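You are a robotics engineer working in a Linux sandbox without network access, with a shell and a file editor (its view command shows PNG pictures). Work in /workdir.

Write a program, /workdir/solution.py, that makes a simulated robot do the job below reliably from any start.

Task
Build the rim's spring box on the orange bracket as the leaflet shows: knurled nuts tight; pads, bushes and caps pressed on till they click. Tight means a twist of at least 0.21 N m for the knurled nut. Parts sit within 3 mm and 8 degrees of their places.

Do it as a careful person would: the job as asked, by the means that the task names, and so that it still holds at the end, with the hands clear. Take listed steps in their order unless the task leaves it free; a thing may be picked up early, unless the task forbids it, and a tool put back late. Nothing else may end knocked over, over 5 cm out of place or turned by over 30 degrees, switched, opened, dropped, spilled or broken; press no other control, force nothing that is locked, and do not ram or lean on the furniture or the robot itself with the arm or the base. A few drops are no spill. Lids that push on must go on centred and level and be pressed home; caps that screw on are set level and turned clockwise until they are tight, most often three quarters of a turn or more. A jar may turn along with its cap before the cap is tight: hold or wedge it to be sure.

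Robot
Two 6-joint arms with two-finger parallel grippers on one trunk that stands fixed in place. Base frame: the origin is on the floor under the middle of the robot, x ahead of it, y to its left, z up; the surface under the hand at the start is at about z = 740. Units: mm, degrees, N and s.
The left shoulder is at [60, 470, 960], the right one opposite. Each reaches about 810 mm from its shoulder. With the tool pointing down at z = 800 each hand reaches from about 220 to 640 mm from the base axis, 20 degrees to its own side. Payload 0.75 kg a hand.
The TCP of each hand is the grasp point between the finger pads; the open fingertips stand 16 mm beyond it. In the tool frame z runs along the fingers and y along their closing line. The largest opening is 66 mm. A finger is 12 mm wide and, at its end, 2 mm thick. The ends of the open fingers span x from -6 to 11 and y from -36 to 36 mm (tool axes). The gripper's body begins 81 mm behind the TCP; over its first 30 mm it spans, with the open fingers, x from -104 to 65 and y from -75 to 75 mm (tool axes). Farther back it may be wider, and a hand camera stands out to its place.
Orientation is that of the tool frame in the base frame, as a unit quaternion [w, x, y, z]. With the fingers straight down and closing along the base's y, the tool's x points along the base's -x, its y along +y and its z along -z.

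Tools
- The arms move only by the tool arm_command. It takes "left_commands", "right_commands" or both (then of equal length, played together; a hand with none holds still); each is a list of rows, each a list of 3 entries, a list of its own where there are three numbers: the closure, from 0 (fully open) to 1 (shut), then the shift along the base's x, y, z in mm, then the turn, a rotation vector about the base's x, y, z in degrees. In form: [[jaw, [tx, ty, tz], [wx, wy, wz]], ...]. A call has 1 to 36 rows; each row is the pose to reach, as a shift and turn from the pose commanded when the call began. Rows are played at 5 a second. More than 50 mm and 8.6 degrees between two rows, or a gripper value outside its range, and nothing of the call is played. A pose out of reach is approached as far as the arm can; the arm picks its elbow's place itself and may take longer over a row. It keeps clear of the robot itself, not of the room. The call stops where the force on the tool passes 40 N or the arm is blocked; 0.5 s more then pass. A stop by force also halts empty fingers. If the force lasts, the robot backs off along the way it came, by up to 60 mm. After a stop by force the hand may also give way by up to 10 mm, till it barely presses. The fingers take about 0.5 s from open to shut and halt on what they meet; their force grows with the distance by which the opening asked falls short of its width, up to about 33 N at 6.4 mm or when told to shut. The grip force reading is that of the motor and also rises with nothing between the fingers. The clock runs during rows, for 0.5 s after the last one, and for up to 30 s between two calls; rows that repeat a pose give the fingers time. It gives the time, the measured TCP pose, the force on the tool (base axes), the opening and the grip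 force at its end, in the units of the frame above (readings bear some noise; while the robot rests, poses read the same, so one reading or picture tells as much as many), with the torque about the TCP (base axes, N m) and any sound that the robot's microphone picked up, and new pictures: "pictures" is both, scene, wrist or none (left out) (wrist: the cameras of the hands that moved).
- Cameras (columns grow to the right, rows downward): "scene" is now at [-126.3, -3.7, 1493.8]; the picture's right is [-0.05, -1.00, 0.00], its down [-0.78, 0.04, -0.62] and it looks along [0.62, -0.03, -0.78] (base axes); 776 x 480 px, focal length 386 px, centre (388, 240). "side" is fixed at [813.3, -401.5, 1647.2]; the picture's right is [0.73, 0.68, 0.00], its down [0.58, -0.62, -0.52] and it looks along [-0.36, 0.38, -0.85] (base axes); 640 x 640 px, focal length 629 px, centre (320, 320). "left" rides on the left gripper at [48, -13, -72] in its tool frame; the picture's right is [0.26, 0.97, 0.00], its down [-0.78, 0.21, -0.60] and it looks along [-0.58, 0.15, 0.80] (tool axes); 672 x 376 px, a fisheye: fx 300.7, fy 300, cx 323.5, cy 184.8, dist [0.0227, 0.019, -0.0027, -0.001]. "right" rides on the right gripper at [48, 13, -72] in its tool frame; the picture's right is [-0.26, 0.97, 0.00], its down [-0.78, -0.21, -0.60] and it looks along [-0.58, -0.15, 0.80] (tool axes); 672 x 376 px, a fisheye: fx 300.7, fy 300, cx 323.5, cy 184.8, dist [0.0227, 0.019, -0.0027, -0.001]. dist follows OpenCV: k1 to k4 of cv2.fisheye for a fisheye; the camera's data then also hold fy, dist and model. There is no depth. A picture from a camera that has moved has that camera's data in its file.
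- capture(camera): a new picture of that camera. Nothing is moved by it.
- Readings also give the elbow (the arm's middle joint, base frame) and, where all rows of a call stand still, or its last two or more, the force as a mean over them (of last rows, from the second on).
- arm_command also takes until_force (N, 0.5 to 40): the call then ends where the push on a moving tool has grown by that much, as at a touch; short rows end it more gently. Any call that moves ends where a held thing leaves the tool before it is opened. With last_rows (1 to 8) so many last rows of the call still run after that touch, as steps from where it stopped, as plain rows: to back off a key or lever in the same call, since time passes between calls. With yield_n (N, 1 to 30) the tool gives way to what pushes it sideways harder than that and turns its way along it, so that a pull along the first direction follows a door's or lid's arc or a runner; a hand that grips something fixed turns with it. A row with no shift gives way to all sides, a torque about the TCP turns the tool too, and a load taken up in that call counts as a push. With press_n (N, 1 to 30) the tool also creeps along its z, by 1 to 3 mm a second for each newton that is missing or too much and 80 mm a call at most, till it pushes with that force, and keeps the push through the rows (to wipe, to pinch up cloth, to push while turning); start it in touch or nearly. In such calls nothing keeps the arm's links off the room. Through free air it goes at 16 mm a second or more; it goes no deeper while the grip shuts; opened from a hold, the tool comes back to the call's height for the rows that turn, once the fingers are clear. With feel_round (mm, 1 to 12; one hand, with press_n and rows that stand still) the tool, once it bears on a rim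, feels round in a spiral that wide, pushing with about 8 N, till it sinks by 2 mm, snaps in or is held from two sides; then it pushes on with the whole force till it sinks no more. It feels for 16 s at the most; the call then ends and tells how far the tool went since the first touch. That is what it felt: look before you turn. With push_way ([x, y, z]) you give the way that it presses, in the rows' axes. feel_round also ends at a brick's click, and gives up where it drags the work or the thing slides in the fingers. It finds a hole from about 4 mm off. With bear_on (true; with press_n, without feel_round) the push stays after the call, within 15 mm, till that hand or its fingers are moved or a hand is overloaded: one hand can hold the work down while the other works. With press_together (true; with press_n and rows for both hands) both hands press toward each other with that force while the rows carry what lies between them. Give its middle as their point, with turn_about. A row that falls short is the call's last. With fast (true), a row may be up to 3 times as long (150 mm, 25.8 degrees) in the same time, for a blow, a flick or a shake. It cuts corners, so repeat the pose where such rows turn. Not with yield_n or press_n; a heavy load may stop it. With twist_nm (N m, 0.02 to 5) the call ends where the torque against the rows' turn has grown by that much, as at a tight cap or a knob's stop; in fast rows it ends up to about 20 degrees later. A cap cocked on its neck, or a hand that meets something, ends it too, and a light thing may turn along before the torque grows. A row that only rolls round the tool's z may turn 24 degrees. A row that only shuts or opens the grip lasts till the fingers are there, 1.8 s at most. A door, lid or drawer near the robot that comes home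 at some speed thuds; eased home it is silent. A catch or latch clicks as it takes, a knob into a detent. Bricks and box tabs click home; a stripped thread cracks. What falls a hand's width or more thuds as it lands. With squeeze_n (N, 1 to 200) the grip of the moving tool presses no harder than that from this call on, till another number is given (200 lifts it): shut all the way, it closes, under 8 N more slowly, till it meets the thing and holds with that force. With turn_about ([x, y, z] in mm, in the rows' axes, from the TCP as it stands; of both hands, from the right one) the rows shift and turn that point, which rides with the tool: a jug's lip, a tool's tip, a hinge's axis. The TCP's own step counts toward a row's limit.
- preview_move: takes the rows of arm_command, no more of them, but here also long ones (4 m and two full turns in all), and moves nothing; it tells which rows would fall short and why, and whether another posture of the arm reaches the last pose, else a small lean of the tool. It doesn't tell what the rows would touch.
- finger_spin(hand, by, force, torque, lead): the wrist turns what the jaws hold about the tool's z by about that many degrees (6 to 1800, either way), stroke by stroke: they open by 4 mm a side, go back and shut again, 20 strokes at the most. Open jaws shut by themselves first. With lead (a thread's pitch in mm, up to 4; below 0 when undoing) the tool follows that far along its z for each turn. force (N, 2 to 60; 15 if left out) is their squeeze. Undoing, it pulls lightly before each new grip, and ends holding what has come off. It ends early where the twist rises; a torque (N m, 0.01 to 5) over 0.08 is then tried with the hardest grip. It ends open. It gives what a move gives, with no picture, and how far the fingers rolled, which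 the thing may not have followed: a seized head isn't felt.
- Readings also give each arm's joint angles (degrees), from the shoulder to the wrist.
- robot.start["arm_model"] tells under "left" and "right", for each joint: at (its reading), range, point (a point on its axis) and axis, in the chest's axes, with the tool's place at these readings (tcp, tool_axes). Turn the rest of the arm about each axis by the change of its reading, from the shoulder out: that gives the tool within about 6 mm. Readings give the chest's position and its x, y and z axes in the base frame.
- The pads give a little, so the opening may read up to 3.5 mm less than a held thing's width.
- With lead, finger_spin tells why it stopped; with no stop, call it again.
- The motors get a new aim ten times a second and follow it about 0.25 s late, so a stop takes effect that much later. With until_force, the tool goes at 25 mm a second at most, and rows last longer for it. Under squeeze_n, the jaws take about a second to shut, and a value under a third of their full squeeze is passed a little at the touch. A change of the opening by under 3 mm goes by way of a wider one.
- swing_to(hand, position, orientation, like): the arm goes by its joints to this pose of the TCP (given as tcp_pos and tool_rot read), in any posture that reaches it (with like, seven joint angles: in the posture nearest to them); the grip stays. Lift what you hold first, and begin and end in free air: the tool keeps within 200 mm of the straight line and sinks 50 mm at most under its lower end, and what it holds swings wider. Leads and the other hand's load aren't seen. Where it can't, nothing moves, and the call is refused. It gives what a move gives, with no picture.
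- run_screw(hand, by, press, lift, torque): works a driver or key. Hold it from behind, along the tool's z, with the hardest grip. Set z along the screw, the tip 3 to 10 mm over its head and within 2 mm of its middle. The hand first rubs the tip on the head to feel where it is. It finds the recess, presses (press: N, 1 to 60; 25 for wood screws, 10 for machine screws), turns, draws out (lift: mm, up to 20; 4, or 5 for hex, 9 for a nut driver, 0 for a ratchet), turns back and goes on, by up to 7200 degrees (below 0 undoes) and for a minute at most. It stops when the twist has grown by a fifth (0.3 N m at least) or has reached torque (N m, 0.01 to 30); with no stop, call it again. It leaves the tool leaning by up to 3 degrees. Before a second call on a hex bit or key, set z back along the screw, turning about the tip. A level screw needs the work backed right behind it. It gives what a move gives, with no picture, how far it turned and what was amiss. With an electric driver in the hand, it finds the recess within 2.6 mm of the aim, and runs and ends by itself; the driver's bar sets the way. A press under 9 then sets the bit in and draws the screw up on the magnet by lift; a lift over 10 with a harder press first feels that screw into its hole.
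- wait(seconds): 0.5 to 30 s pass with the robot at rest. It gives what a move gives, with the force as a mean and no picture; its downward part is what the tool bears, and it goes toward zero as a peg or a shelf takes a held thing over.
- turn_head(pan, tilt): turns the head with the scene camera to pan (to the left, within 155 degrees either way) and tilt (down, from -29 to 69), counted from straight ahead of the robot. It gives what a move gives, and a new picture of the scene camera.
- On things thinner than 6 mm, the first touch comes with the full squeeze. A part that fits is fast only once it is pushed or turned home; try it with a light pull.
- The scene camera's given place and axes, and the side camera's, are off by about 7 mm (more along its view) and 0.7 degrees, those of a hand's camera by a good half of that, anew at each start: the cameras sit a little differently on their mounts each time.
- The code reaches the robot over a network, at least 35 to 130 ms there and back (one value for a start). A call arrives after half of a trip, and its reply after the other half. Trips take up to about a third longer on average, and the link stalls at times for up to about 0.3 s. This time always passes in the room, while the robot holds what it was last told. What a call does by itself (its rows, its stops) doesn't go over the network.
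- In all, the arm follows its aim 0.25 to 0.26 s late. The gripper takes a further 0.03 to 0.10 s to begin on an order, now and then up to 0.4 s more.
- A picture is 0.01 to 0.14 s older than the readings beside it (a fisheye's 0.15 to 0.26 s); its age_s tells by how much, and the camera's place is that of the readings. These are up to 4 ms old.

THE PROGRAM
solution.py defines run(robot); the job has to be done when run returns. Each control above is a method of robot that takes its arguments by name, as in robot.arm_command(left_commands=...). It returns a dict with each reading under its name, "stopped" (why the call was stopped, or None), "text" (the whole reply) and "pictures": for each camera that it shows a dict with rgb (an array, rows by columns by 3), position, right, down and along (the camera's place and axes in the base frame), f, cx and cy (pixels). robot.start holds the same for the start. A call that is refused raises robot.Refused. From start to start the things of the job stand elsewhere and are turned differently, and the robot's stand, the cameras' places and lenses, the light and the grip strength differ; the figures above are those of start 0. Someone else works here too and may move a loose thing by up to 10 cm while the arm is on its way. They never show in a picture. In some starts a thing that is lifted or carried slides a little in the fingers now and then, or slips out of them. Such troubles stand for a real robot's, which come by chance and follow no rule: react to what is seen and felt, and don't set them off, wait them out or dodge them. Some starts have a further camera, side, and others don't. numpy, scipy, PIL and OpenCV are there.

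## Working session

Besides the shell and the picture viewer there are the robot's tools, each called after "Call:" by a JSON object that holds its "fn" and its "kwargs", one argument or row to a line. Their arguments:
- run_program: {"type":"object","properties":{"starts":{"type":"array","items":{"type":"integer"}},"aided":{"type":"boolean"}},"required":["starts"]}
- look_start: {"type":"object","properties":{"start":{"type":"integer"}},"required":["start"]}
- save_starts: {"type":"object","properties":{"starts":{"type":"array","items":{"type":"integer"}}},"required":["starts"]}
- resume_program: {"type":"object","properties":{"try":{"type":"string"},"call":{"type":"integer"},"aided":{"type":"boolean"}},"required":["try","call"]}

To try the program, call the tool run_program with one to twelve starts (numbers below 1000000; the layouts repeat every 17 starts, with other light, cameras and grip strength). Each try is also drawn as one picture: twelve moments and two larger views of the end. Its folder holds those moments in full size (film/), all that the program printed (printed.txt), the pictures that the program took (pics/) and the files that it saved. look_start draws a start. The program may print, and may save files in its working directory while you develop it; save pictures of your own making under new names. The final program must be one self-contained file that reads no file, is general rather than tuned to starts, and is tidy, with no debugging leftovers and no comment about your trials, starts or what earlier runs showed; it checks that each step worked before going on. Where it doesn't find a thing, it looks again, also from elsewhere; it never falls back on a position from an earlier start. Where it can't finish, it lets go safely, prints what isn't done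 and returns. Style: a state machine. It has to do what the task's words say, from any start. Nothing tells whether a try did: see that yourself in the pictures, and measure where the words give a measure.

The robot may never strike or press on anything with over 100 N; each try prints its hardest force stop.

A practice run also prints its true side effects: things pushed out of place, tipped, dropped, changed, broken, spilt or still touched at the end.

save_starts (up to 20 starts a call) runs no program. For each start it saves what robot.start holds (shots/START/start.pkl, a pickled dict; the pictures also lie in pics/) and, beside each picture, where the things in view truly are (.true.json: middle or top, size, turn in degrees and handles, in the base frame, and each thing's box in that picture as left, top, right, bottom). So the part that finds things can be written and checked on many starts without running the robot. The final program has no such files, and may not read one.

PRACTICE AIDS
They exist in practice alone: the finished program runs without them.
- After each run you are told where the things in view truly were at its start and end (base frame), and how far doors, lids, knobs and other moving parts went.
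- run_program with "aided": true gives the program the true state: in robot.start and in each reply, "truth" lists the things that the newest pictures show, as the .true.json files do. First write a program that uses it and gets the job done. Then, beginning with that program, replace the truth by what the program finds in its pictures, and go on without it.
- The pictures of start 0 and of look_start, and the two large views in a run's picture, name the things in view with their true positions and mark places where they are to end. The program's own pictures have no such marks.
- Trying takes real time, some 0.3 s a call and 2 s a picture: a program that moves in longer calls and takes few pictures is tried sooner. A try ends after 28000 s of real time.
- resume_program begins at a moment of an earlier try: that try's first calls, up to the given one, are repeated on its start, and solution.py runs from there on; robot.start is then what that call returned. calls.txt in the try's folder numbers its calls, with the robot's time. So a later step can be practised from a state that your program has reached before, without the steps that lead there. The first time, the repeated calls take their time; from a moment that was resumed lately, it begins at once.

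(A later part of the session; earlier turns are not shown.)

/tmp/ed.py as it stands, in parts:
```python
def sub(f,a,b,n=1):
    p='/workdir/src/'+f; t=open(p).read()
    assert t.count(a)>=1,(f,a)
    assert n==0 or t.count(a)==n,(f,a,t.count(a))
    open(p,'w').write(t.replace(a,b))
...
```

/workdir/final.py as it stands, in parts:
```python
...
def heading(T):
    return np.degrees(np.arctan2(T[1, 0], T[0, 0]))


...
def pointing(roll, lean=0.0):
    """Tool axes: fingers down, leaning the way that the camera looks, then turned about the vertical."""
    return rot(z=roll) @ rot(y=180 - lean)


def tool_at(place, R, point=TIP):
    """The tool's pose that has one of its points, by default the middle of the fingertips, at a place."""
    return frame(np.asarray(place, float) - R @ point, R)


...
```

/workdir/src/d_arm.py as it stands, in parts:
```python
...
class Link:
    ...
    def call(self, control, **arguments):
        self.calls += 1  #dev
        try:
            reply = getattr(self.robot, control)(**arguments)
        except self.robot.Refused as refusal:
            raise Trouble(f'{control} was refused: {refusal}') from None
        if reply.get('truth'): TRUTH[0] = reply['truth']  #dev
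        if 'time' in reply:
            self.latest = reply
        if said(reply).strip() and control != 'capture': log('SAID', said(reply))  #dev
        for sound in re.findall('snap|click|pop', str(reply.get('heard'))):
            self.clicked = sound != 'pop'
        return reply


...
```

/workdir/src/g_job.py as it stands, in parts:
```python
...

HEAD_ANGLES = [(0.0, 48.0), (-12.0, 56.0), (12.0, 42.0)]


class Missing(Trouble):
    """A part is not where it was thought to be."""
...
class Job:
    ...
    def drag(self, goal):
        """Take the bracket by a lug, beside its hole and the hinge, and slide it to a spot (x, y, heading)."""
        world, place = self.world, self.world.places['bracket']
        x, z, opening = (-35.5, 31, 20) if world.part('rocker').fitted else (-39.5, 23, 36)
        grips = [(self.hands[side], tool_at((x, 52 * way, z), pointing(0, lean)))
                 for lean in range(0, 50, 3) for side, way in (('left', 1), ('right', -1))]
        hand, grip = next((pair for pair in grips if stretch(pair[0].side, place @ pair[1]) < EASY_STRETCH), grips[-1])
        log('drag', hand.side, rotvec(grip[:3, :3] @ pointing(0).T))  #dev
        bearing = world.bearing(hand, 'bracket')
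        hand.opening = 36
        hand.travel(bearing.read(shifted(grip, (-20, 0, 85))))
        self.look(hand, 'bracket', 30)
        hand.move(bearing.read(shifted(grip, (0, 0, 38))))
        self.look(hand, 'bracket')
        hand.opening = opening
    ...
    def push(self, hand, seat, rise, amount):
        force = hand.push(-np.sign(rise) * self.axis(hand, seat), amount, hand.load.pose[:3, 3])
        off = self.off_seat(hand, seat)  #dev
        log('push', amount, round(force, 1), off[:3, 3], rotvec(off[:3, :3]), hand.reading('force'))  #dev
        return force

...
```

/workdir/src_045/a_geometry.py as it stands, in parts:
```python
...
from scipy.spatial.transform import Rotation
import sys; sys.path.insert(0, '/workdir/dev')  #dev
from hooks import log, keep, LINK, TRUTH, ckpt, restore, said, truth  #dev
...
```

```bash
cd /workdir; W=170 ./L 046_start13 "#54\]" "play|settle|part \[" | sed -n '1,/FETCH rocker/p' | grep -E "lag|gap|survey bracket|BRING|sight" | cut -c1-120; grep -c "==== BRING" runs/045*/log.txt
```

```text
54 survey bracket [352.9 -11.2] 2.7 0.9 0.86
54 ==== BRING rocker
56 sight bracket [0.4 -2. 1.9 -0.3 2.9 -0.9] share 0.76 256 v025_bracket
58 sight bracket [-2.3 0. -0.8 -1.7 -1. -0.5] share 0.73 207 v026_bracket
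61 gap 3.9
62 sight bracket [0.1 0.5 -0.4 -0.5 -0.6 -0.1] share 0.96 117 v027_bracket
64 sight bracket [0.3 0.5 -0.7 -0.1 -0.2 0.3] share 0.97 124 v028_bracket
64 lag [325.4 -14.5] [-11.1 -6.6 0.4 0. 0. -2.6] sag [0.5 0.1 -0.1 0.1 0.2 -0.6]
66 sight bracket [4. 2.9 -1.4 -0.2 -0.2 3.3] share 0.97 166 v029_bracket
66 lag [305. -15.4] [-15.7 -9.7 0.1 0. 0. -5.4] sag [1.1 0.3 -0.5 0.3 0.5 -1.3]
68 sight bracket [7.7 6.2 -1.4 0.1 0. 7.4] share 0.96 172 v030_bracket
68 lag [305. -15.4] [-12.8 -6.4 -0. 0. 0. -5.7] sag [1.6 0.3 -0.3 0.3 0.3 -1.7]
74 survey bracket [325.2 -9.7] 6.0 0.75 0.82
74 ==== BRING rocker
76 sight bracket [-0.3 1.9 0.2 3.6 2.9 0.5] share 0.76 268 v032_bracket
78 sight bracket [-0.8 -0.8 -1.6 -0.1 -0. 0.1] share 0.65 163 v033_bracket
81 gap 4.5
82 sight bracket [-1.2 -2.5 -0.6 -0.2 0. 0.8] share 0.76 78 v034_bracket
84 sight bracket [1.2 1.5 1. -1.6 -0.3 1.5] share 0.93 100 v035_bracket
84 lag [315.1 -21.8] [-5.9 -3.1 0.3 0. 0. -3.6] sag [0.1 -0.1 0.2 0.1 0. -1.]
86 sight bracket [4. 5.2 -0.8 -0.4 -0.5 4.4] share 0.88 111 v036_bracket
86 lag [308.5 -23.5] [-12.9 -7.6 0.6 0. 0. -4.7] sag [0.6 -0.1 0.2 0.1 0.1 -1.4]
88 sight bracket [6.8 8. -1.2 0.3 -0.2 7.6] share 0.94 145 v037_bracket
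88 lag [308.5 -23.5] [-12.8 -7.7 -0.1 0. 0. -4.7] sag [1.2 -0. 0.3 0.1 -0.1 -1.6]
94 survey bracket [327.9 -13.3] 5.2 0.77 0.83
94 ==== BRING rocker
96 sight bracket [0.7 7.5 -0.9 -1.5 -1.6 -0.7] share 0.88 333 v039_bracket
98 sight bracket [-0.3 0.1 -0.4 0.1 -0.1 -0.] share 0.9 222 v040_bracket
101 gap 4.0
102 sight bracket [-0.2 -0. 0.5 -0. -0.1 -0.1] share 0.98 127 v041_bracket
104 sight bracket [0.4 0.5 -0.3 0.1 -0. 0.5] share 0.97 126 v042_bracket
104 lag [312.7 -12.7] [-6.8 -1.2 0.1 0. 0. -1.8] sag [0.3 -0.2 0.3 0. -0.1 -0.4]
106 sight bracket [0.8 0.6 -0.1 -0.1 0. 0.8] share 0.96 126 v043_bracket
106 lag [304.7 -12.5] [-10.8 -4.3 0. 0. 0. -2.3] sag [0.8 -0.3 0.5 0. -0.2 -0.9]
108 sight bracket [1.3 1. -0.1 -0. -0. 1.2] share 0.95 128 v044_bracket
108 lag [304.7 -12.5] [-6.7 -5.5 0.1 0. 0. -1.7] sag [1.2 -0.2 0.4 -0. -0.2 -1.1]
114 survey bracket [318.3 -7.] 1.5 0.74 0.82
runs/045_start0/log.txt:3
runs/045_start1/log.txt:4
runs/045_start12/log.txt:2
runs/045_start13/log.txt:12
runs/045_start14/log.txt:6
runs/045_start15/log.txt:5
runs/045_start16/log.txt:5
runs/045_start2/log.txt:4
runs/045_start4/log.txt:6
runs/045_start5/log.txt:4
runs/045_start7/log.txt:2
runs/045_start9/log.txt:2
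```

```bash
cd /workdir; grep -h "drag right" runs/04[3-6]*/log.txt | wc -l; cat > /tmp/e3.py <<'E'
import sys; sys.path.insert(0,'/workdir/dev')
from ed import *
sub('g_job.py',"""        grips = [(self.hands[side], tool_at((x, 52 * way, z), pointing(0, lean)))
                 for lean in range(0, 50, 3) for side, way in (('left', 1), ('right', -1))]
""","""        forward, leftward = goal[:2] - place[:2, 3]
        lugs = sorted((('left', 52), ('right', -52)),
                      key=lambda lug: abs(heading(place) + SLEW * (x * leftward - lug[1] * forward)))
        grips = [(self.hands[side], tool_at((x, y, z), pointing(0, lean))) for lean in range(0, 50, 3) for side, y in lugs]
""")
sub('g_job.py',"""(12.0, 42.0)]
""","""(12.0, 42.0)]
# By how many degrees the bracket turns in the fingers, for each mm of the way and each mm of the pull's lever.
SLEW = 0.003
""")
sub('d_arm.py',"""        self.calls += 1  #dev
""","""        self.calls += 1  #dev
        if self.latest['time'] > 2800: raise SystemExit('dev cap')  #dev
""")
E
python3 /tmp/e3.py; cat > solution.py <<'E'
import sys; sys.path.insert(0,'/workdir/src')
from i_machine import *
E
python3 -c "import solution"; rm -rf src_047; cp -r src src_047
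```

```text
4
```

Call:
{"fn": "run_program", "kwargs": {
  "starts": [18,19,20,21,22,23,24,25,27,28,30,31],
  "aided": true
}}

```text
start 18: the program ran to its end; ended at 2017 s after 1094 calls; force stops 0; side effects: none; picture: runs/047_start18/film.png
truly, at the start (base frame, mm): rim bracket middle [576.0, 32.0, 794.0], turned -97.0 degrees; rocker plate middle [664.0, 211.0, 754.0], turned -83.0 degrees; hinge pin middle [658.0, -282.0, 770.0], turned -22.0 degrees; spring cup middle [486.0, 287.0, 757.0], turned -106.0 degrees; coil spring middle [545.0, -131.0, 774.0], turned -93.0 degrees; spring keeper middle [540.0, -231.0, 758.0], turned -93.0 degrees; keeper washer middle [492.0, -128.0, 761.0], turned -93.0 degrees; spring cup middle [472.0, 239.0, 757.0], turned -106.0 degrees; coil spring middle [542.0, -181.0, 774.0], turned -23.0 degrees; spring keeper middle [537.0, -281.0, 758.0], turned -93.0 degrees; keeper washer middle [489.0, -178.0, 761.0], turned -93.0 degrees; pin cap middle [703.0, -171.0, 770.0], turned -22.0 degrees; bump pad middle [450.0, 349.0, 760.0], turned -106.0 degrees; mounting bush middle [422.0, 253.0, 759.0], turned -106.0 degrees; knurled nut middle [487.0, -228.0, 758.0], turned -93.0 degrees; thread cap middle [437.0, -176.0, 759.0], turned -93.0 degrees
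truly, at the end (base frame, mm): rim bracket middle [301.0, -10.0, 794.0], turned -93.0 degrees; rocker plate middle [306.0, -9.0, 775.0], turned -93.0 degrees; hinge pin middle [251.0, -6.0, 771.0], turned -3.0 degrees; spring cup middle [322.0, -39.0, 770.0], turned -130.0 degrees; coil spring middle [324.0, 17.0, 790.0], turned -79.0 degrees; spring keeper middle [324.0, 17.0, 814.0], turned -71.0 degrees; keeper washer middle [324.0, 17.0, 822.0], turned -127.0 degrees; spring cup middle [324.0, 17.0, 770.0], turned -13.0 degrees; coil spring middle [322.0, -40.0, 790.0], turned -2.0 degrees; spring keeper middle [323.0, -39.0, 814.0], turned -62.0 degrees; keeper washer middle [322.0, -39.0, 822.0], turned -124.0 degrees; pin cap middle [254.0, 59.0, 771.0], turned -3.0 degrees; bump pad middle [358.0, -43.0, 753.0], turned 100.0 degrees; mounting bush middle [343.0, -86.0, 748.0], turned -128.0 degrees; knurled nut middle [324.0, 17.0, 829.0], turned -121.0 degrees; thread cap middle [324.0, 17.0, 846.0], turned -65.0 degrees

start 19: the program ran to its end; ended at 1714 s after 945 calls; force stops 0; side effects: none; picture: runs/047_start19/film.png
truly, at the start (base frame, mm): rim bracket middle [532.0, -4.0, 794.0], turned -78.0 degrees; rocker plate middle [666.0, 257.0, 754.0], turned -58.0 degrees; hinge pin middle [695.0, -197.0, 770.0], turned 12.0 degrees; spring cup middle [492.0, 307.0, 757.0], turned -86.0 degrees; coil spring middle [511.0, -158.0, 774.0], turned -89.0 degrees; spring keeper middle [514.0, -258.0, 758.0], turned -89.0 degrees; keeper washer middle [458.0, -160.0, 761.0], turned -89.0 degrees; spring cup middle [495.0, 257.0, 757.0], turned -86.0 degrees; coil spring middle [512.0, -208.0, 774.0], turned -19.0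 degrees; spring keeper middle [515.0, -308.0, 758.0], turned -89.0 degrees; keeper washer middle [459.0, -210.0, 761.0], turned -89.0 degrees; pin cap middle [671.0, -79.0, 770.0], turned 12.0 degrees; bump pad middle [437.0, 353.0, 760.0], turned -86.0 degrees; mounting bush middle [443.0, 253.0, 759.0], turned -86.0 degrees; knurled nut middle [461.0, -260.0, 758.0], turned -89.0 degrees; thread cap middle [408.0, -211.0, 759.0], turned -89.0 degrees
truly, at the end (base frame, mm): rim bracket middle [295.0, -29.0, 794.0], turned -95.0 degrees; rocker plate middle [301.0, -29.0, 775.0], turned -96.0 degrees; hinge pin middle [246.0, -22.0, 771.0], turned -5.0 degrees; spring cup middle [314.0, -58.0, 770.0], turned -97.0 degrees; coil spring middle [319.0, -3.0, 790.0], turned -82.0 degrees; spring keeper middle [319.0, -3.0, 814.0], turned -71.0 degrees; keeper washer middle [320.0, -2.0, 822.0], turned -133.0 degrees; spring cup middle [319.0, -3.0, 770.0], turned -20.0 degrees; coil spring middle [314.0, -58.0, 790.0], turned 5.0 degrees; spring keeper middle [314.0, -58.0, 814.0], turned -56.0 degrees; keeper washer middle [314.0, -58.0, 822.0], turned -128.0 degrees; pin cap middle [252.0, 42.0, 771.0], turned -5.0 degrees; bump pad middle [350.0, -64.0, 753.0], turned 114.0 degrees; mounting bush middle [333.0, -107.0, 748.0], turned -102.0 degrees; knurled nut middle [320.0, -3.0, 829.0], turned -122.0 degrees; thread cap middle [320.0, -3.0, 846.0], turned -69.0 degrees

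start 20: the program ran to its end; ended at 1717 s after 986 calls; force stops 0; side effects: none; picture: runs/047_start20/film.png
truly, at the start (base frame, mm): rim bracket middle [578.0, 8.0, 794.0], turned -91.0 degrees; rocker plate middle [659.0, 203.0, 754.0], turned -107.0 degrees; hinge pin middle [609.0, -300.0, 770.0], turned 17.0 degrees; spring cup middle [470.0, 271.0, 757.0], turned -63.0 degrees; coil spring middle [427.0, -147.0, 774.0], turned -70.0 degrees; spring keeper middle [460.0, -241.0, 758.0], turned -70.0 degrees; keeper washer middle [377.0, -165.0, 761.0], turned -70.0 degrees; spring cup middle [492.0, 226.0, 757.0], turned -63.0 degrees; coil spring middle [443.0, -194.0, 774.0], turned 0.0 degrees; spring keeper middle [477.0, -289.0, 758.0], turned -70.0 degrees; keeper washer middle [394.0, -212.0, 761.0], turned -70.0 degrees; pin cap middle [573.0, -186.0, 770.0], turned 17.0 degrees; bump pad middle [401.0, 292.0, 760.0], turned -63.0 degrees; mounting bush middle [446.0, 203.0, 759.0], turned -63.0 degrees; knurled nut middle [410.0, -259.0, 758.0], turned -70.0 degrees; thread cap middle [345.0, -230.0, 759.0], turned -70.0 degrees
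truly, at the end (base frame, mm): rim bracket middle [294.0, -24.0, 794.0], turned -98.0 degrees; rocker plate middle [300.0, -25.0, 775.0], turned -98.0 degrees; hinge pin middle [245.0, -15.0, 771.0], turned -8.0 degrees; spring cup middle [311.0, -55.0, 770.0], turned -88.0 degrees; coil spring middle [321.0, 1.0, 790.0], turned -84.0 degrees; spring keeper middle [320.0, 0.0, 814.0], turned -50.0 degrees; keeper washer middle [320.0, 0.0, 822.0], turned -132.0 degrees; spring cup middle [320.0, 0.0, 770.0], turned -11.0 degrees; coil spring middle [311.0, -55.0, 790.0], turned 8.0 degrees; spring keeper middle [312.0, -55.0, 814.0], turned -50.0 degrees; keeper washer middle [312.0, -55.0, 822.0], turned -130.0 degrees; pin cap middle [254.0, 49.0, 771.0], turned -8.0 degrees; bump pad middle [347.0, -62.0, 753.0], turned 142.0 degrees; mounting bush middle [328.0, -104.0, 748.0], turned -86.0 degrees; knurled nut middle [320.0, 0.0, 829.0], turned -70.0 degrees; thread cap middle [320.0, 0.0, 846.0], turned -44.0 degrees

start 21: the program ran to its end; ended at 1888 s after 1059 calls; force stops 0; side effects: none; picture: runs/047_start21/film.png
truly, at the start (base frame, mm): rim bracket middle [609.0, 28.0, 794.0], turned -85.0 degrees; rocker plate middle [659.0, 229.0, 754.0], turned -76.0 degrees; hinge pin middle [676.0, -246.0, 770.0], turned -12.0 degrees; spring cup middle [479.0, 324.0, 757.0], turned -69.0 degrees; coil spring middle [521.0, -153.0, 774.0], turned -64.0 degrees; spring keeper middle [565.0, -243.0, 758.0], turned -64.0 degrees; keeper washer middle [473.0, -176.0, 761.0], turned -64.0 degrees; spring cup middle [497.0, 278.0, 757.0], turned -69.0 degrees; coil spring middle [543.0, -198.0, 774.0], turned 6.0 degrees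; spring keeper middle [586.0, -288.0, 758.0], turned -64.0 degrees; keeper washer middle [495.0, -221.0, 761.0], turned -64.0 degrees; pin cap middle [700.0, -128.0, 770.0], turned -12.0 degrees; bump pad middle [413.0, 353.0, 760.0], turned -69.0 degrees; mounting bush middle [448.0, 259.0, 759.0], turned -69.0 degrees; knurled nut middle [517.0, -266.0, 758.0], turned -64.0 degrees; thread cap middle [448.0, -244.0, 759.0], turned -64.0 degrees
truly, at the end (base frame, mm): rim bracket middle [308.0, -18.0, 794.0], turned -93.0 degrees; rocker plate middle [314.0, -18.0, 775.0], turned -93.0 degrees; hinge pin middle [259.0, -13.0, 771.0], turned -2.0 degrees; spring cup middle [329.0, -47.0, 770.0], turned -98.0 degrees; coil spring middle [331.0, 9.0, 790.0], turned -78.0 degrees; spring keeper middle [331.0, 9.0, 814.0], turned -49.0 degrees; keeper washer middle [332.0, 10.0, 822.0], turned -126.0 degrees; spring cup middle [331.0, 9.0, 770.0], turned -14.0 degrees; coil spring middle [329.0, -47.0, 790.0], turned 30.0 degrees; spring keeper middle [329.0, -47.0, 814.0], turned -29.0 degrees; keeper washer middle [329.0, -46.0, 822.0], turned -140.0 degrees; pin cap middle [261.0, 51.0, 771.0], turned -2.0 degrees; bump pad middle [365.0, -50.0, 753.0], turned 131.0 degrees; mounting bush middle [350.0, -93.0, 748.0], turned -94.0 degrees; knurled nut middle [331.0, 9.0, 829.0], turned -99.0 degrees; thread cap middle [331.0, 9.0, 846.0], turned -36.0 degrees

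start 22: the program ran to its end; ended at 2141 s after 1136 calls; force stops 0; side effects: none; picture: runs/047_start22/film.png
truly, at the start (base frame, mm): rim bracket middle [567.0, 8.0, 794.0], turned -95.0 degrees; rocker plate middle [653.0, 211.0, 754.0], turned -95.0 degrees; hinge pin middle [699.0, -232.0, 770.0], turned 3.0 degrees; spring cup middle [504.0, 279.0, 757.0], turned -106.0 degrees; coil spring middle [589.0, -201.0, 774.0], turned -111.0 degrees; spring keeper middle [554.0, -295.0, 758.0], turned -111.0 degrees; keeper washer middle [540.0, -182.0, 761.0], turned -111.0 degrees; spring cup middle [491.0, 231.0, 757.0], turned -106.0 degrees; coil spring middle [572.0, -248.0, 774.0], turned -41.0 degrees; spring keeper middle [537.0, -342.0, 758.0], turned -111.0 degrees; keeper washer middle [522.0, -229.0, 761.0], turned -111.0 degrees; pin cap middle [692.0, -112.0, 770.0], turned 3.0 degrees; bump pad middle [468.0, 341.0, 760.0], turned -106.0 degrees; mounting bush middle [441.0, 245.0, 759.0], turned -106.0 degrees; knurled nut middle [505.0, -276.0, 758.0], turned -111.0 degrees; thread cap middle [473.0, -211.0, 759.0], turned -111.0 degrees
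truly, at the end (base frame, mm): rim bracket middle [303.0, -28.0, 794.0], turned -97.0 degrees; rocker plate middle [308.0, -29.0, 775.0], turned -97.0 degrees; hinge pin middle [254.0, -20.0, 771.0], turned -7.0 degrees; spring cup middle [322.0, -58.0, 770.0], turned -132.0 degrees; coil spring middle [328.0, -3.0, 790.0], turned -84.0 degrees; spring keeper middle [329.0, -3.0, 814.0], turned 33.0 degrees; keeper washer middle [329.0, -3.0, 822.0], turned -129.0 degrees; spring cup middle [328.0, -2.0, 770.0], turned -11.0 degrees; coil spring middle [321.0, -58.0, 790.0], turned -27.0 degrees; spring keeper middle [321.0, -58.0, 814.0], turned -80.0 degrees; keeper washer middle [322.0, -58.0, 822.0], turned -129.0 degrees; pin cap middle [262.0, 44.0, 771.0], turned -7.0 degrees; bump pad middle [357.0, -64.0, 753.0], turned 89.0 degrees; mounting bush middle [339.0, -107.0, 748.0], turned -132.0 degrees; knurled nut middle [328.0, -3.0, 829.0], turned -113.0 degrees; thread cap middle [328.0, -3.0, 846.0], turned -85.0 degrees

start 23: the program ran to its end; ended at 2089 s after 1111 calls; force stops 0; side effects: none; picture: runs/047_start23/film.png
truly, at the start (base frame, mm): rim bracket middle [529.0, 13.0, 794.0], turned -88.0 degrees; rocker plate middle [666.0, 244.0, 754.0], turned -78.0 degrees; hinge pin middle [688.0, -220.0, 770.0], turned -1.0 degrees; spring cup middle [501.0, 324.0, 757.0], turned -99.0 degrees; coil spring middle [580.0, -182.0, 774.0], turned -96.0 degrees; spring keeper middle [571.0, -281.0, 758.0], turned -96.0 degrees; keeper washer middle [527.0, -177.0, 761.0], turned -96.0 degrees; spring cup middle [493.0, 274.0, 757.0], turned -99.0 degrees; coil spring middle [575.0, -232.0, 774.0], turned -26.0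 degrees; spring keeper middle [566.0, -331.0, 758.0], turned -96.0 degrees; keeper washer middle [523.0, -227.0, 761.0], turned -96.0 degrees; pin cap middle [689.0, -100.0, 770.0], turned -1.0 degrees; bump pad middle [458.0, 381.0, 760.0], turned -99.0 degrees; mounting bush middle [442.0, 282.0, 759.0], turned -99.0 degrees; knurled nut middle [518.0, -276.0, 758.0], turned -96.0 degrees; thread cap middle [471.0, -222.0, 759.0], turned -96.0 degrees
truly, at the end (base frame, mm): rim bracket middle [288.0, -42.0, 794.0], turned -99.0 degrees; rocker plate middle [292.0, -41.0, 775.0], turned -100.0 degrees; hinge pin middle [238.0, -32.0, 771.0], turned -9.0 degrees; spring cup middle [305.0, -73.0, 770.0], turned -135.0 degrees; coil spring middle [313.0, -17.0, 790.0], turned -81.0 degrees; spring keeper middle [313.0, -17.0, 814.0], turned -51.0 degrees; keeper washer middle [327.0, 8.0, 746.0], turned 57.0 degrees; spring cup middle [313.0, -17.0, 770.0], turned -20.0 degrees; coil spring middle [304.0, -72.0, 790.0], turned 2.0 degrees; spring keeper middle [305.0, -72.0, 814.0], turned -59.0 degrees; keeper washer middle [305.0, -72.0, 822.0], turned -132.0 degrees; pin cap middle [248.0, 32.0, 771.0], turned -9.0 degrees; bump pad middle [340.0, -80.0, 753.0], turned 87.0 degrees; mounting bush middle [321.0, -122.0, 748.0], turned -134.0 degrees; knurled nut middle [314.0, -17.0, 827.0], turned 141.0 degrees; thread cap middle [314.0, -17.0, 846.0], turned -73.0 degrees
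Perhaps not done: a washer is not seen to be home

start 24: the program ran to its end; ended at 1860 s after 1032 calls; force stops 0; side effects: none; picture: runs/047_start24/film.png
truly, at the start (base frame, mm): rim bracket middle [596.0, 30.0, 794.0], turned -98.0 degrees; rocker plate middle [650.0, 254.0, 754.0], turned -93.0 degrees; hinge pin middle [670.0, -273.0, 770.0], turned 1.0 degrees; spring cup middle [509.0, 313.0, 757.0], turned -93.0 degrees; coil spring middle [588.0, -150.0, 774.0], turned -85.0 degrees; spring keeper middle [597.0, -249.0, 758.0], turned -85.0 degrees; keeper washer middle [535.0, -155.0, 761.0], turned -85.0 degrees; spring cup middle [507.0, 263.0, 757.0], turned -93.0 degrees; coil spring middle [592.0, -199.0, 774.0], turned -15.0 degrees; spring keeper middle [602.0, -299.0, 758.0], turned -85.0 degrees; keeper washer middle [540.0, -204.0, 761.0], turned -85.0 degrees; pin cap middle [667.0, -153.0, 770.0], turned 1.0 degrees; bump pad middle [460.0, 365.0, 760.0], turned -93.0 degrees; mounting bush middle [455.0, 266.0, 759.0], turned -93.0 degrees; knurled nut middle [544.0, -254.0, 758.0], turned -85.0 degrees; thread cap middle [488.0, -209.0, 759.0], turned -85.0 degrees
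truly, at the end (base frame, mm): rim bracket middle [320.0, -30.0, 794.0], turned -93.0 degrees; rocker plate middle [326.0, -31.0, 775.0], turned -94.0 degrees; hinge pin middle [271.0, -25.0, 771.0], turned -3.0 degrees; spring cup middle [340.0, -60.0, 770.0], turned -113.0 degrees; coil spring middle [343.0, -4.0, 790.0], turned -84.0 degrees; spring keeper middle [344.0, -3.0, 814.0], turned -68.0 degrees; keeper washer middle [344.0, -3.0, 822.0], turned -125.0 degrees; spring cup middle [343.0, -4.0, 770.0], turned -18.0 degrees; coil spring middle [340.0, -60.0, 790.0], turned 8.0 degrees; spring keeper middle [340.0, -60.0, 814.0], turned -53.0 degrees; keeper washer middle [340.0, -59.0, 822.0], turned -125.0 degrees; pin cap middle [275.0, 39.0, 771.0], turned -3.0 degrees; bump pad middle [376.0, -64.0, 753.0], turned 106.0 degrees; mounting bush middle [361.0, -107.0, 748.0], turned -114.0 degrees; knurled nut middle [344.0, -4.0, 829.0], turned -108.0 degrees; thread cap middle [344.0, -4.0, 846.0], turned -57.0 degrees

start 25: the program ran to its end; ended at 1051 s after 527 calls; force stops 1, the hardest at 40 N; side effects: none; picture: runs/047_start25/film.png
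truly, at the start (base frame, mm): rim bracket middle [533.0, 28.0, 794.0], turned -81.0 degrees; rocker plate middle [666.0, 206.0, 754.0], turned -83.0 degrees; hinge pin middle [690.0, -240.0, 770.0], turned 9.0 degrees; spring cup middle [516.0, 289.0, 757.0], turned -107.0 degrees; coil spring middle [578.0, -148.0, 774.0], turned -90.0 degrees; spring keeper middle [577.0, -248.0, 758.0], turned -90.0 degrees; keeper washer middle [525.0, -148.0, 761.0], turned -90.0 degrees; spring cup middle [501.0, 242.0, 757.0], turned -107.0 degrees; coil spring middle [578.0, -198.0, 774.0], turned -20.0 degrees; spring keeper middle [577.0, -298.0, 758.0], turned -90.0 degrees; keeper washer middle [525.0, -198.0, 761.0], turned -90.0 degrees; pin cap middle [671.0, -121.0, 770.0], turned 9.0 degrees; bump pad middle [480.0, 352.0, 760.0], turned -107.0 degrees; mounting bush middle [452.0, 256.0, 759.0], turned -107.0 degrees; knurled nut middle [524.0, -248.0, 758.0], turned -90.0 degrees; thread cap middle [473.0, -198.0, 759.0], turned -90.0 degrees
truly, at the end (base frame, mm): rim bracket middle [305.0, -26.0, 794.0], turned -94.0 degrees; rocker plate middle [311.0, -26.0, 775.0], turned -93.0 degrees; hinge pin middle [251.0, -131.0, 761.0], turned -17.0 degrees; spring cup middle [516.0, 289.0, 757.0], turned -107.0 degrees; coil spring middle [578.0, -148.0, 774.0], turned -90.0 degrees; spring keeper middle [577.0, -248.0, 758.0], turned -90.0 degrees; keeper washer middle [525.0, -148.0, 761.0], turned -90.0 degrees; spring cup middle [501.0, 241.0, 757.0], turned -107.0 degrees; coil spring middle [578.0, -198.0, 774.0], turned -20.0 degrees; spring keeper middle [577.0, -298.0, 758.0], turned -90.0 degrees; keeper washer middle [525.0, -198.0, 761.0],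 turned -90.0 degrees; pin cap middle [671.0, -122.0, 770.0], turned 2.0 degrees; bump pad middle [361.0, -59.0, 753.0], turned 87.0 degrees; mounting bush middle [345.0, -102.0, 748.0], turned -129.0 degrees; knurled nut middle [524.0, -248.0, 758.0], turned -90.0 degrees; thread cap middle [473.0, -198.0, 759.0], turned -90.0 degrees
Not done, since the pin is out of reach: pin, pin cap, cup, cup, spring, spring, keeper, keeper, washer, washer, nut, nut, thread cap, thread cap

start 27: the program ran to its end; ended at 1876 s after 1022 calls; force stops 0; side effects: none; picture: runs/047_start27/film.png
truly, at the start (base frame, mm): rim bracket middle [619.0, 29.0, 794.0], turned -89.0 degrees; rocker plate middle [651.0, 238.0, 754.0], turned -99.0 degrees; hinge pin middle [628.0, -278.0, 770.0], turned 14.0 degrees; spring cup middle [483.0, 246.0, 757.0], turned -95.0 degrees; coil spring middle [482.0, -114.0, 774.0], turned -80.0 degrees; spring keeper middle [499.0, -212.0, 758.0], turned -80.0 degrees; keeper washer middle [430.0, -123.0, 761.0], turned -80.0 degrees; spring cup middle [479.0, 197.0, 757.0], turned -95.0 degrees; coil spring middle [490.0, -163.0, 774.0], turned -10.0 degrees; spring keeper middle [507.0, -262.0, 758.0], turned -80.0 degrees; keeper washer middle [438.0, -172.0, 761.0], turned -80.0 degrees; pin cap middle [600.0, -162.0, 770.0], turned 14.0 degrees; bump pad middle [435.0, 300.0, 760.0], turned -95.0 degrees; mounting bush middle [427.0, 201.0, 759.0], turned -95.0 degrees; knurled nut middle [447.0, -221.0, 758.0], turned -80.0 degrees; thread cap middle [387.0, -181.0, 759.0], turned -80.0 degrees
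truly, at the end (base frame, mm): rim bracket middle [298.0, -17.0, 794.0], turned -97.0 degrees; rocker plate middle [302.0, -18.0, 775.0], turned -98.0 degrees; hinge pin middle [248.0, -9.0, 771.0], turned -7.0 degrees; spring cup middle [316.0, -48.0, 770.0], turned -128.0 degrees; coil spring middle [322.0, 8.0, 790.0], turned -83.0 degrees; spring keeper middle [323.0, 8.0, 814.0], turned -67.0 degrees; keeper washer middle [323.0, 8.0, 822.0], turned -131.0 degrees; spring cup middle [322.0, 8.0, 770.0], turned -21.0 degrees; coil spring middle [317.0, -48.0, 790.0], turned 5.0 degrees; spring keeper middle [317.0, -47.0, 814.0], turned -57.0 degrees; keeper washer middle [316.0, -47.0, 822.0], turned -131.0 degrees; pin cap middle [256.0, 55.0, 771.0], turned -7.0 degrees; bump pad middle [352.0, -54.0, 753.0], turned 98.0 degrees; mounting bush middle [333.0, -96.0, 748.0], turned -128.0 degrees; knurled nut middle [323.0, 8.0, 829.0], turned -125.0 degrees; thread cap middle [323.0, 8.0, 846.0], turned -61.0 degrees

start 28: the program ran to its end; ended at 2170 s after 1139 calls; force stops 0; side effects: none; picture: runs/047_start28/film.png
truly, at the start (base frame, mm): rim bracket middle [541.0, 26.0, 794.0], turned -115.0 degrees; rocker plate middle [669.0, 241.0, 754.0], turned -101.0 degrees; hinge pin middle [677.0, -263.0, 770.0], turned -4.0 degrees; spring cup middle [443.0, 305.0, 757.0], turned -80.0 degrees; coil spring middle [493.0, -183.0, 774.0], turned -57.0 degrees; spring keeper middle [548.0, -266.0, 758.0], turned -57.0 degrees; keeper washer middle [449.0, -212.0, 761.0], turned -57.0 degrees; spring cup middle [452.0, 256.0, 757.0], turned -80.0 degrees; coil spring middle [521.0, -224.0, 774.0], turned 13.0 degrees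; spring keeper middle [575.0, -308.0, 758.0], turned -57.0 degrees; keeper washer middle [476.0, -253.0, 761.0], turned -57.0 degrees; pin cap middle [686.0, -143.0, 770.0], turned -4.0 degrees; bump pad middle [383.0, 345.0, 760.0], turned -80.0 degrees; mounting bush middle [401.0, 247.0, 759.0], turned -80.0 degrees; knurled nut middle [504.0, -295.0, 758.0], turned -57.0 degrees; thread cap middle [433.0, -282.0, 759.0], turned -57.0 degrees
truly, at the end (base frame, mm): rim bracket middle [319.0, -25.0, 794.0], turned -93.0 degrees; rocker plate middle [324.0, -26.0, 775.0], turned -93.0 degrees; hinge pin middle [269.0, -20.0, 771.0], turned -3.0 degrees; spring cup middle [340.0, -53.0, 770.0], turned -93.0 degrees; coil spring middle [343.0, 1.0, 790.0], turned 2.0 degrees; spring keeper middle [343.0, 1.0, 814.0], turned -23.0 degrees; keeper washer middle [343.0, 2.0, 822.0], turned 48.0 degrees; spring cup middle [342.0, 1.0, 770.0], turned -13.0 degrees; coil spring middle [339.0, -53.0, 790.0], turned 36.0 degrees; spring keeper middle [339.0, -53.0, 814.0], turned -25.0 degrees; keeper washer middle [340.0, -54.0, 822.0], turned 49.0 degrees; pin cap middle [273.0, 44.0, 771.0], turned -3.0 degrees; bump pad middle [375.0, -58.0, 753.0], turned 165.0 degrees; mounting bush middle [360.0, -101.0, 748.0], turned -94.0 degrees; knurled nut middle [343.0, 2.0, 829.0], turned 5.0 degrees; thread cap middle [343.0, 2.0, 846.0], turned -20.0 degrees

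start 30: the program ran to its end; ended at 1861 s after 1061 calls; force stops 0; side effects: none; picture: runs/047_start30/film.png
truly, at the start (base frame, mm): rim bracket middle [585.0, 18.0, 794.0], turned -76.0 degrees; rocker plate middle [679.0, 230.0, 754.0], turned -88.0 degrees; hinge pin middle [704.0, -291.0, 770.0], turned -4.0 degrees; spring cup middle [521.0, 340.0, 757.0], turned -69.0 degrees; coil spring middle [587.0, -183.0, 774.0], turned -94.0 degrees; spring keeper middle [580.0, -283.0, 758.0], turned -94.0 degrees; keeper washer middle [534.0, -179.0, 761.0], turned -94.0 degrees; spring cup middle [539.0, 293.0, 757.0], turned -69.0 degrees; coil spring middle [584.0, -233.0, 774.0], turned -24.0 degrees; spring keeper middle [576.0, -333.0, 758.0], turned -94.0 degrees; keeper washer middle [531.0, -229.0, 761.0], turned -94.0 degrees; pin cap middle [712.0, -171.0, 770.0], turned -4.0 degrees; bump pad middle [455.0, 368.0, 760.0], turned -69.0 degrees; mounting bush middle [490.0, 275.0, 759.0], turned -69.0 degrees; knurled nut middle [527.0, -279.0, 758.0], turned -94.0 degrees; thread cap middle [479.0, -225.0, 759.0], turned -94.0 degrees
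truly, at the end (base frame, mm): rim bracket middle [300.0, -37.0, 794.0], turned -95.0 degrees; rocker plate middle [305.0, -37.0, 775.0], turned -96.0 degrees; hinge pin middle [251.0, -31.0, 771.0], turned -5.0 degrees; spring cup middle [321.0, -66.0, 770.0], turned -108.0 degrees; coil spring middle [324.0, -11.0, 790.0], turned -81.0 degrees; spring keeper middle [325.0, -11.0, 814.0], turned -71.0 degrees; keeper washer middle [325.0, -11.0, 822.0], turned -130.0 degrees; spring cup middle [325.0, -11.0, 770.0], turned -17.0 degrees; coil spring middle [319.0, -66.0, 790.0], turned 5.0 degrees; spring keeper middle [320.0, -67.0, 814.0], turned -57.0 degrees; keeper washer middle [320.0, -66.0, 822.0], turned -129.0 degrees; pin cap middle [257.0, 34.0, 771.0], turned -5.0 degrees; bump pad middle [356.0, -72.0, 753.0], turned 121.0 degrees; mounting bush middle [339.0, -115.0, 748.0], turned -107.0 degrees; knurled nut middle [325.0, -11.0, 829.0], turned -127.0 degrees; thread cap middle [325.0, -11.0, 846.0], turned -72.0 degrees

start 31: the program ran to its end; ended at 2710 s after 1379 calls; force stops 1, the hardest at 40 N; side effects: none; picture: runs/047_start31/film.png
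truly, at the start (base frame, mm): rim bracket middle [566.0, 16.0, 794.0], turned -78.0 degrees; rocker plate middle [663.0, 244.0, 754.0], turned -107.0 degrees; hinge pin middle [677.0, -278.0, 770.0], turned 9.0 degrees; spring cup middle [500.0, 311.0, 757.0], turned -91.0 degrees; coil spring middle [504.0, -176.0, 774.0], turned -90.0 degrees; spring keeper middle [505.0, -276.0, 758.0], turned -90.0 degrees; keeper washer middle [451.0, -176.0, 761.0], turned -90.0 degrees; spring cup middle [499.0, 261.0, 757.0], turned -91.0 degrees; coil spring middle [504.0, -226.0, 774.0], turned -20.0 degrees; spring keeper middle [505.0, -326.0, 758.0], turned -90.0 degrees; keeper washer middle [451.0, -226.0, 761.0], turned -90.0 degrees; pin cap middle [659.0, -160.0, 770.0], turned 9.0 degrees; bump pad middle [449.0, 362.0, 760.0], turned -91.0 degrees; mounting bush middle [447.0, 262.0, 759.0], turned -91.0 degrees; knurled nut middle [452.0, -276.0, 758.0], turned -90.0 degrees; thread cap middle [399.0, -226.0, 759.0], turned -90.0 degrees
truly, at the end (base frame, mm): rim bracket middle [342.0, -30.0, 794.0], turned -91.0 degrees; rocker plate middle [348.0, -31.0, 775.0], turned -91.0 degrees; hinge pin middle [292.0, -27.0, 771.0], turned -1.0 degrees; spring cup middle [364.0, -59.0, 770.0], turned -95.0 degrees; coil spring middle [365.0, -2.0, 790.0], turned -81.0 degrees; spring keeper middle [364.0, -2.0, 814.0], turned -74.0 degrees; keeper washer middle [365.0, -2.0, 822.0], turned -135.0 degrees; spring cup middle [365.0, -3.0, 770.0], turned -11.0 degrees; coil spring middle [363.0, -59.0, 790.0], turned 5.0 degrees; spring keeper middle [363.0, -58.0, 814.0], turned -62.0 degrees; keeper washer middle [364.0, -58.0, 822.0], turned -130.0 degrees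; pin cap middle [294.0, 38.0, 771.0], turned -1.0 degrees; bump pad middle [400.0, -61.0, 753.0], turned 108.0 degrees; mounting bush middle [386.0, -105.0, 748.0], turned -115.0 degrees; knurled nut middle [365.0, -2.0, 829.0], turned -110.0 degrees; thread cap middle [281.0, -319.0, 748.0], turned -171.0 degrees
Not done, since the thread cap is out of reach: thread cap, thread cap
```

```bash
cd /workdir; N=14 W=100 ./S 047; grep -h TORQUE runs/047*/log.txt | cut -c1-140; grep -c pop runs/047*/log.txt | tr '\n' ' '
```

```text
047_start18 steps=19 #560 CHECK DOUBTS keeper 4.435553013171017|#979 the thread cap is not where it was|
047_start19 steps=19 #370 the cup is not where it was|
047_start20 steps=19 #647 the nut is not where it was|
047_start21 steps=19 #214 the rocker is not where it was|#515 the spring is not on its seat|#611 CHECK DOUBTS keeper 8.5736230961583|
047_start22 steps=19 #504 CHECK DOUBTS spring 3.2723846208997998|#552 CHECK DOUBTS spring 4.613902311974016|#571 the right arm was stopped in row 10 (right hand): the held thing left the tool|#592 the keeper is not where it was|#611 the keeper is not where it was|#633 the keeper is not where it was|
047_start23 steps=19 #592 the washer is not on its seat|#612 the washer is not on its seat|#682 the bracket is not where it was|#736 the washer is nowhere to be seen|#754 CHECK DOUBTS washer None|
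047_start24 steps=19 #127 the bush is not where it was|#504 CHECK DOUBTS spring 6.055202148478884|#517 CHECK DOUBTS spring 5.293569278130917|#531 CHECK DOUBTS spring 3.6608285913886505|#587 CHECK DOUBTS spring 4.77009353426817|#600 CHECK DOUBTS spring 7.237919311040201|
047_start25 steps=5 #297 the right arm was stopped in row 3 (right hand): the held thing left the tool|#329 the pin is not on its seat|#360 the pin is not on its seat|#373 the right arm does not reach|#418 the pin is not where it was|#449 the right arm was stopped in row 1 (right hand): the force on the tool passed its limit at 40 N|#475 the pin is not where it was|#498 the pin is not where it was|#523 the pin is out of reach|
047_start27 steps=19 #489 CHECK DOUBTS spring 3.6798303979306297|#503 CHECK DOUBTS spring 6.070446738064305|#568 CHECK DOUBTS spring 5.301821812666731|
047_start28 steps=19 #208 the left arm was stopped in row 9 (left hand): the held thing left the tool|#386 the pin cap does not click|#423 the pin does not go home|#505 the pin cap does not click|
047_start30 steps=19 #605 CHECK DOUBTS spring 5.5|
047_start31 steps=17 #68 the bush is not where it was|#556 CHECK DOUBTS spring 5.159676527955355|#1027 the thread cap does not click|#1083 the thread cap does not click|#1265 the thread cap does not click|#1312 the left arm was stopped in row 8 (left hand): the force on the tool passed its limit at 40 N |#1375 the thread cap is out of reach|
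[1411.5 #799] TORQUE [0.0, 0.24, 0.19, 0.26, 0.24, 0.3, 0.3, 0.34, 0.34] 0.34 TRUE [321.0,-1.0,829.0]
[1647.1 #917] TORQUE [0.0, 0.34, 0.39] 0.363 TRUE [316.0,-6.0,829.0]
[1345.8 #745] TORQUE [0.0, 0.22, 0.22, 0.18, 0.16] 0.22 TRUE [324.0,7.0,829.0]
[1362.4 #760] TORQUE [0.0, 0.21, 0.18, 0.22, 0.22, 0.25, 0.23, 0.26, 0.25, 0.32, 0.33] 0.325 TRUE [324.0,8.0,829.0]
[1605.6 #880] TORQUE [0.0, 0.24, 0.25, 0.29, 0.33, 0.34] 0.335 TRUE [320.0,-3.0,829.0]
[1364.0 #790] TORQUE [0.0, 0.25, 0.25, 0.28, 0.32, 0.32, 0.33, 0.35] 0.339 TRUE [328.0,17.0,829.0]
[1605.7 #916] TORQUE [0.0, 0.29, 0.29, 0.33, 0.35] 0.338 TRUE [320.0,0.0,829.0]
[1485.6 #841] TORQUE [0.0, 0.23, 0.23, 0.27, 0.28, 0.3, 0.34, 0.3, 0.37] 0.342 TRUE [333.0,1.0,829.0]
[1725.3 #965] TORQUE [0.0, 0.18, 0.24, 0.25, 0.3, 0.3, 0.31, 0.35, 0.43] 0.397 TRUE [326.0,-14.0,829.0]
[1802.9 #953] TORQUE [0.0, 0.23, 0.28, 0.33, 0.36] 0.347 TRUE [335.0,7.0,829.0]
[2037.0 #1073] TORQUE [0.0, 0.23, 0.3, 0.35, 0.31] 0.332 TRUE [328.0,-3.0,829.0]
[1730.8 #912] TORQUE [0.0, 0.27, 0.29, 0.33, 0.26, 0.2] 0.309 TRUE [322.0,-4.0,827.0]
[1969.5 #1038] TORQUE [0.0, 0.21, 0.24, 0.29, 0.27, 0.33, 0.3, 0.43] 0.397 TRUE [314.0,-17.0,827.0]
[1526.9 #849] TORQUE [0.0, 0.21, 0.31, 0.36] 0.334 TRUE [349.0,4.0,829.0]
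[1747.1 #962] TORQUE [0.0, 0.27, 0.34, 0.35] 0.341 TRUE [344.0,-3.0,829.0]
[1522.0 #832] TORQUE [0.0, 0.18, 0.22, 0.23, 0.27, 0.29, 0.3, 0.36] 0.331 TRUE [330.0,22.0,829.0]
[1770.0 #961] TORQUE [0.0, 0.2, 0.24, 0.27, 0.31, 0.28, 0.26, 0.3, 0.27, 0.26, 0.25] 0.297 TRUE [323.0,8.0,829.0]
[1802.7 #947] TORQUE [0.0, 0.28, 0.31, 0.31, 0.35] 0.333 TRUE [347.0,9.0,829.0]
[2050.6 #1070] TORQUE [0.0, 0.29, 0.29, 0.34, 0.34] 0.34 TRUE [343.0,2.0,829.0]
[1512.4 #871] TORQUE [0.0, 0.31, 0.3, 0.3, 0.32, 0.34, 0.31, 0.29, 0.26] 0.327 TRUE [330.0,-2.0,829.0]
[1755.6 #999] TORQUE [0.0, 0.25, 0.24, 0.22, 0.25, 0.31, 0.32, 0.38] 0.349 TRUE [325.0,-11.0,829.0]
[1443.9 #818] TORQUE [0.0, 0.33, 0.38] 0.356 TRUE [348.0,-12.0,829.0]
[1673.9 #937] TORQUE [0.0, 0.24, 0.3, 0.26, 0.33, 0.32, 0.4] 0.37 TRUE [341.0,-23.0,829.0]
runs/047_start18/log.txt:0 runs/047_start19/log.txt:0 runs/047_start20/log.txt:0 runs/047_start21/log.txt:0 runs/047_start22/log.txt:0 runs/047_start23/log.txt:0 runs/047_start24/log.txt:0 runs/047_start25/log.txt:0 runs/047_start27/log.txt:0 runs/047_start28/log.txt:0 runs/047_start30/log.txt:0 runs/047_start31/log.txt:0 
```

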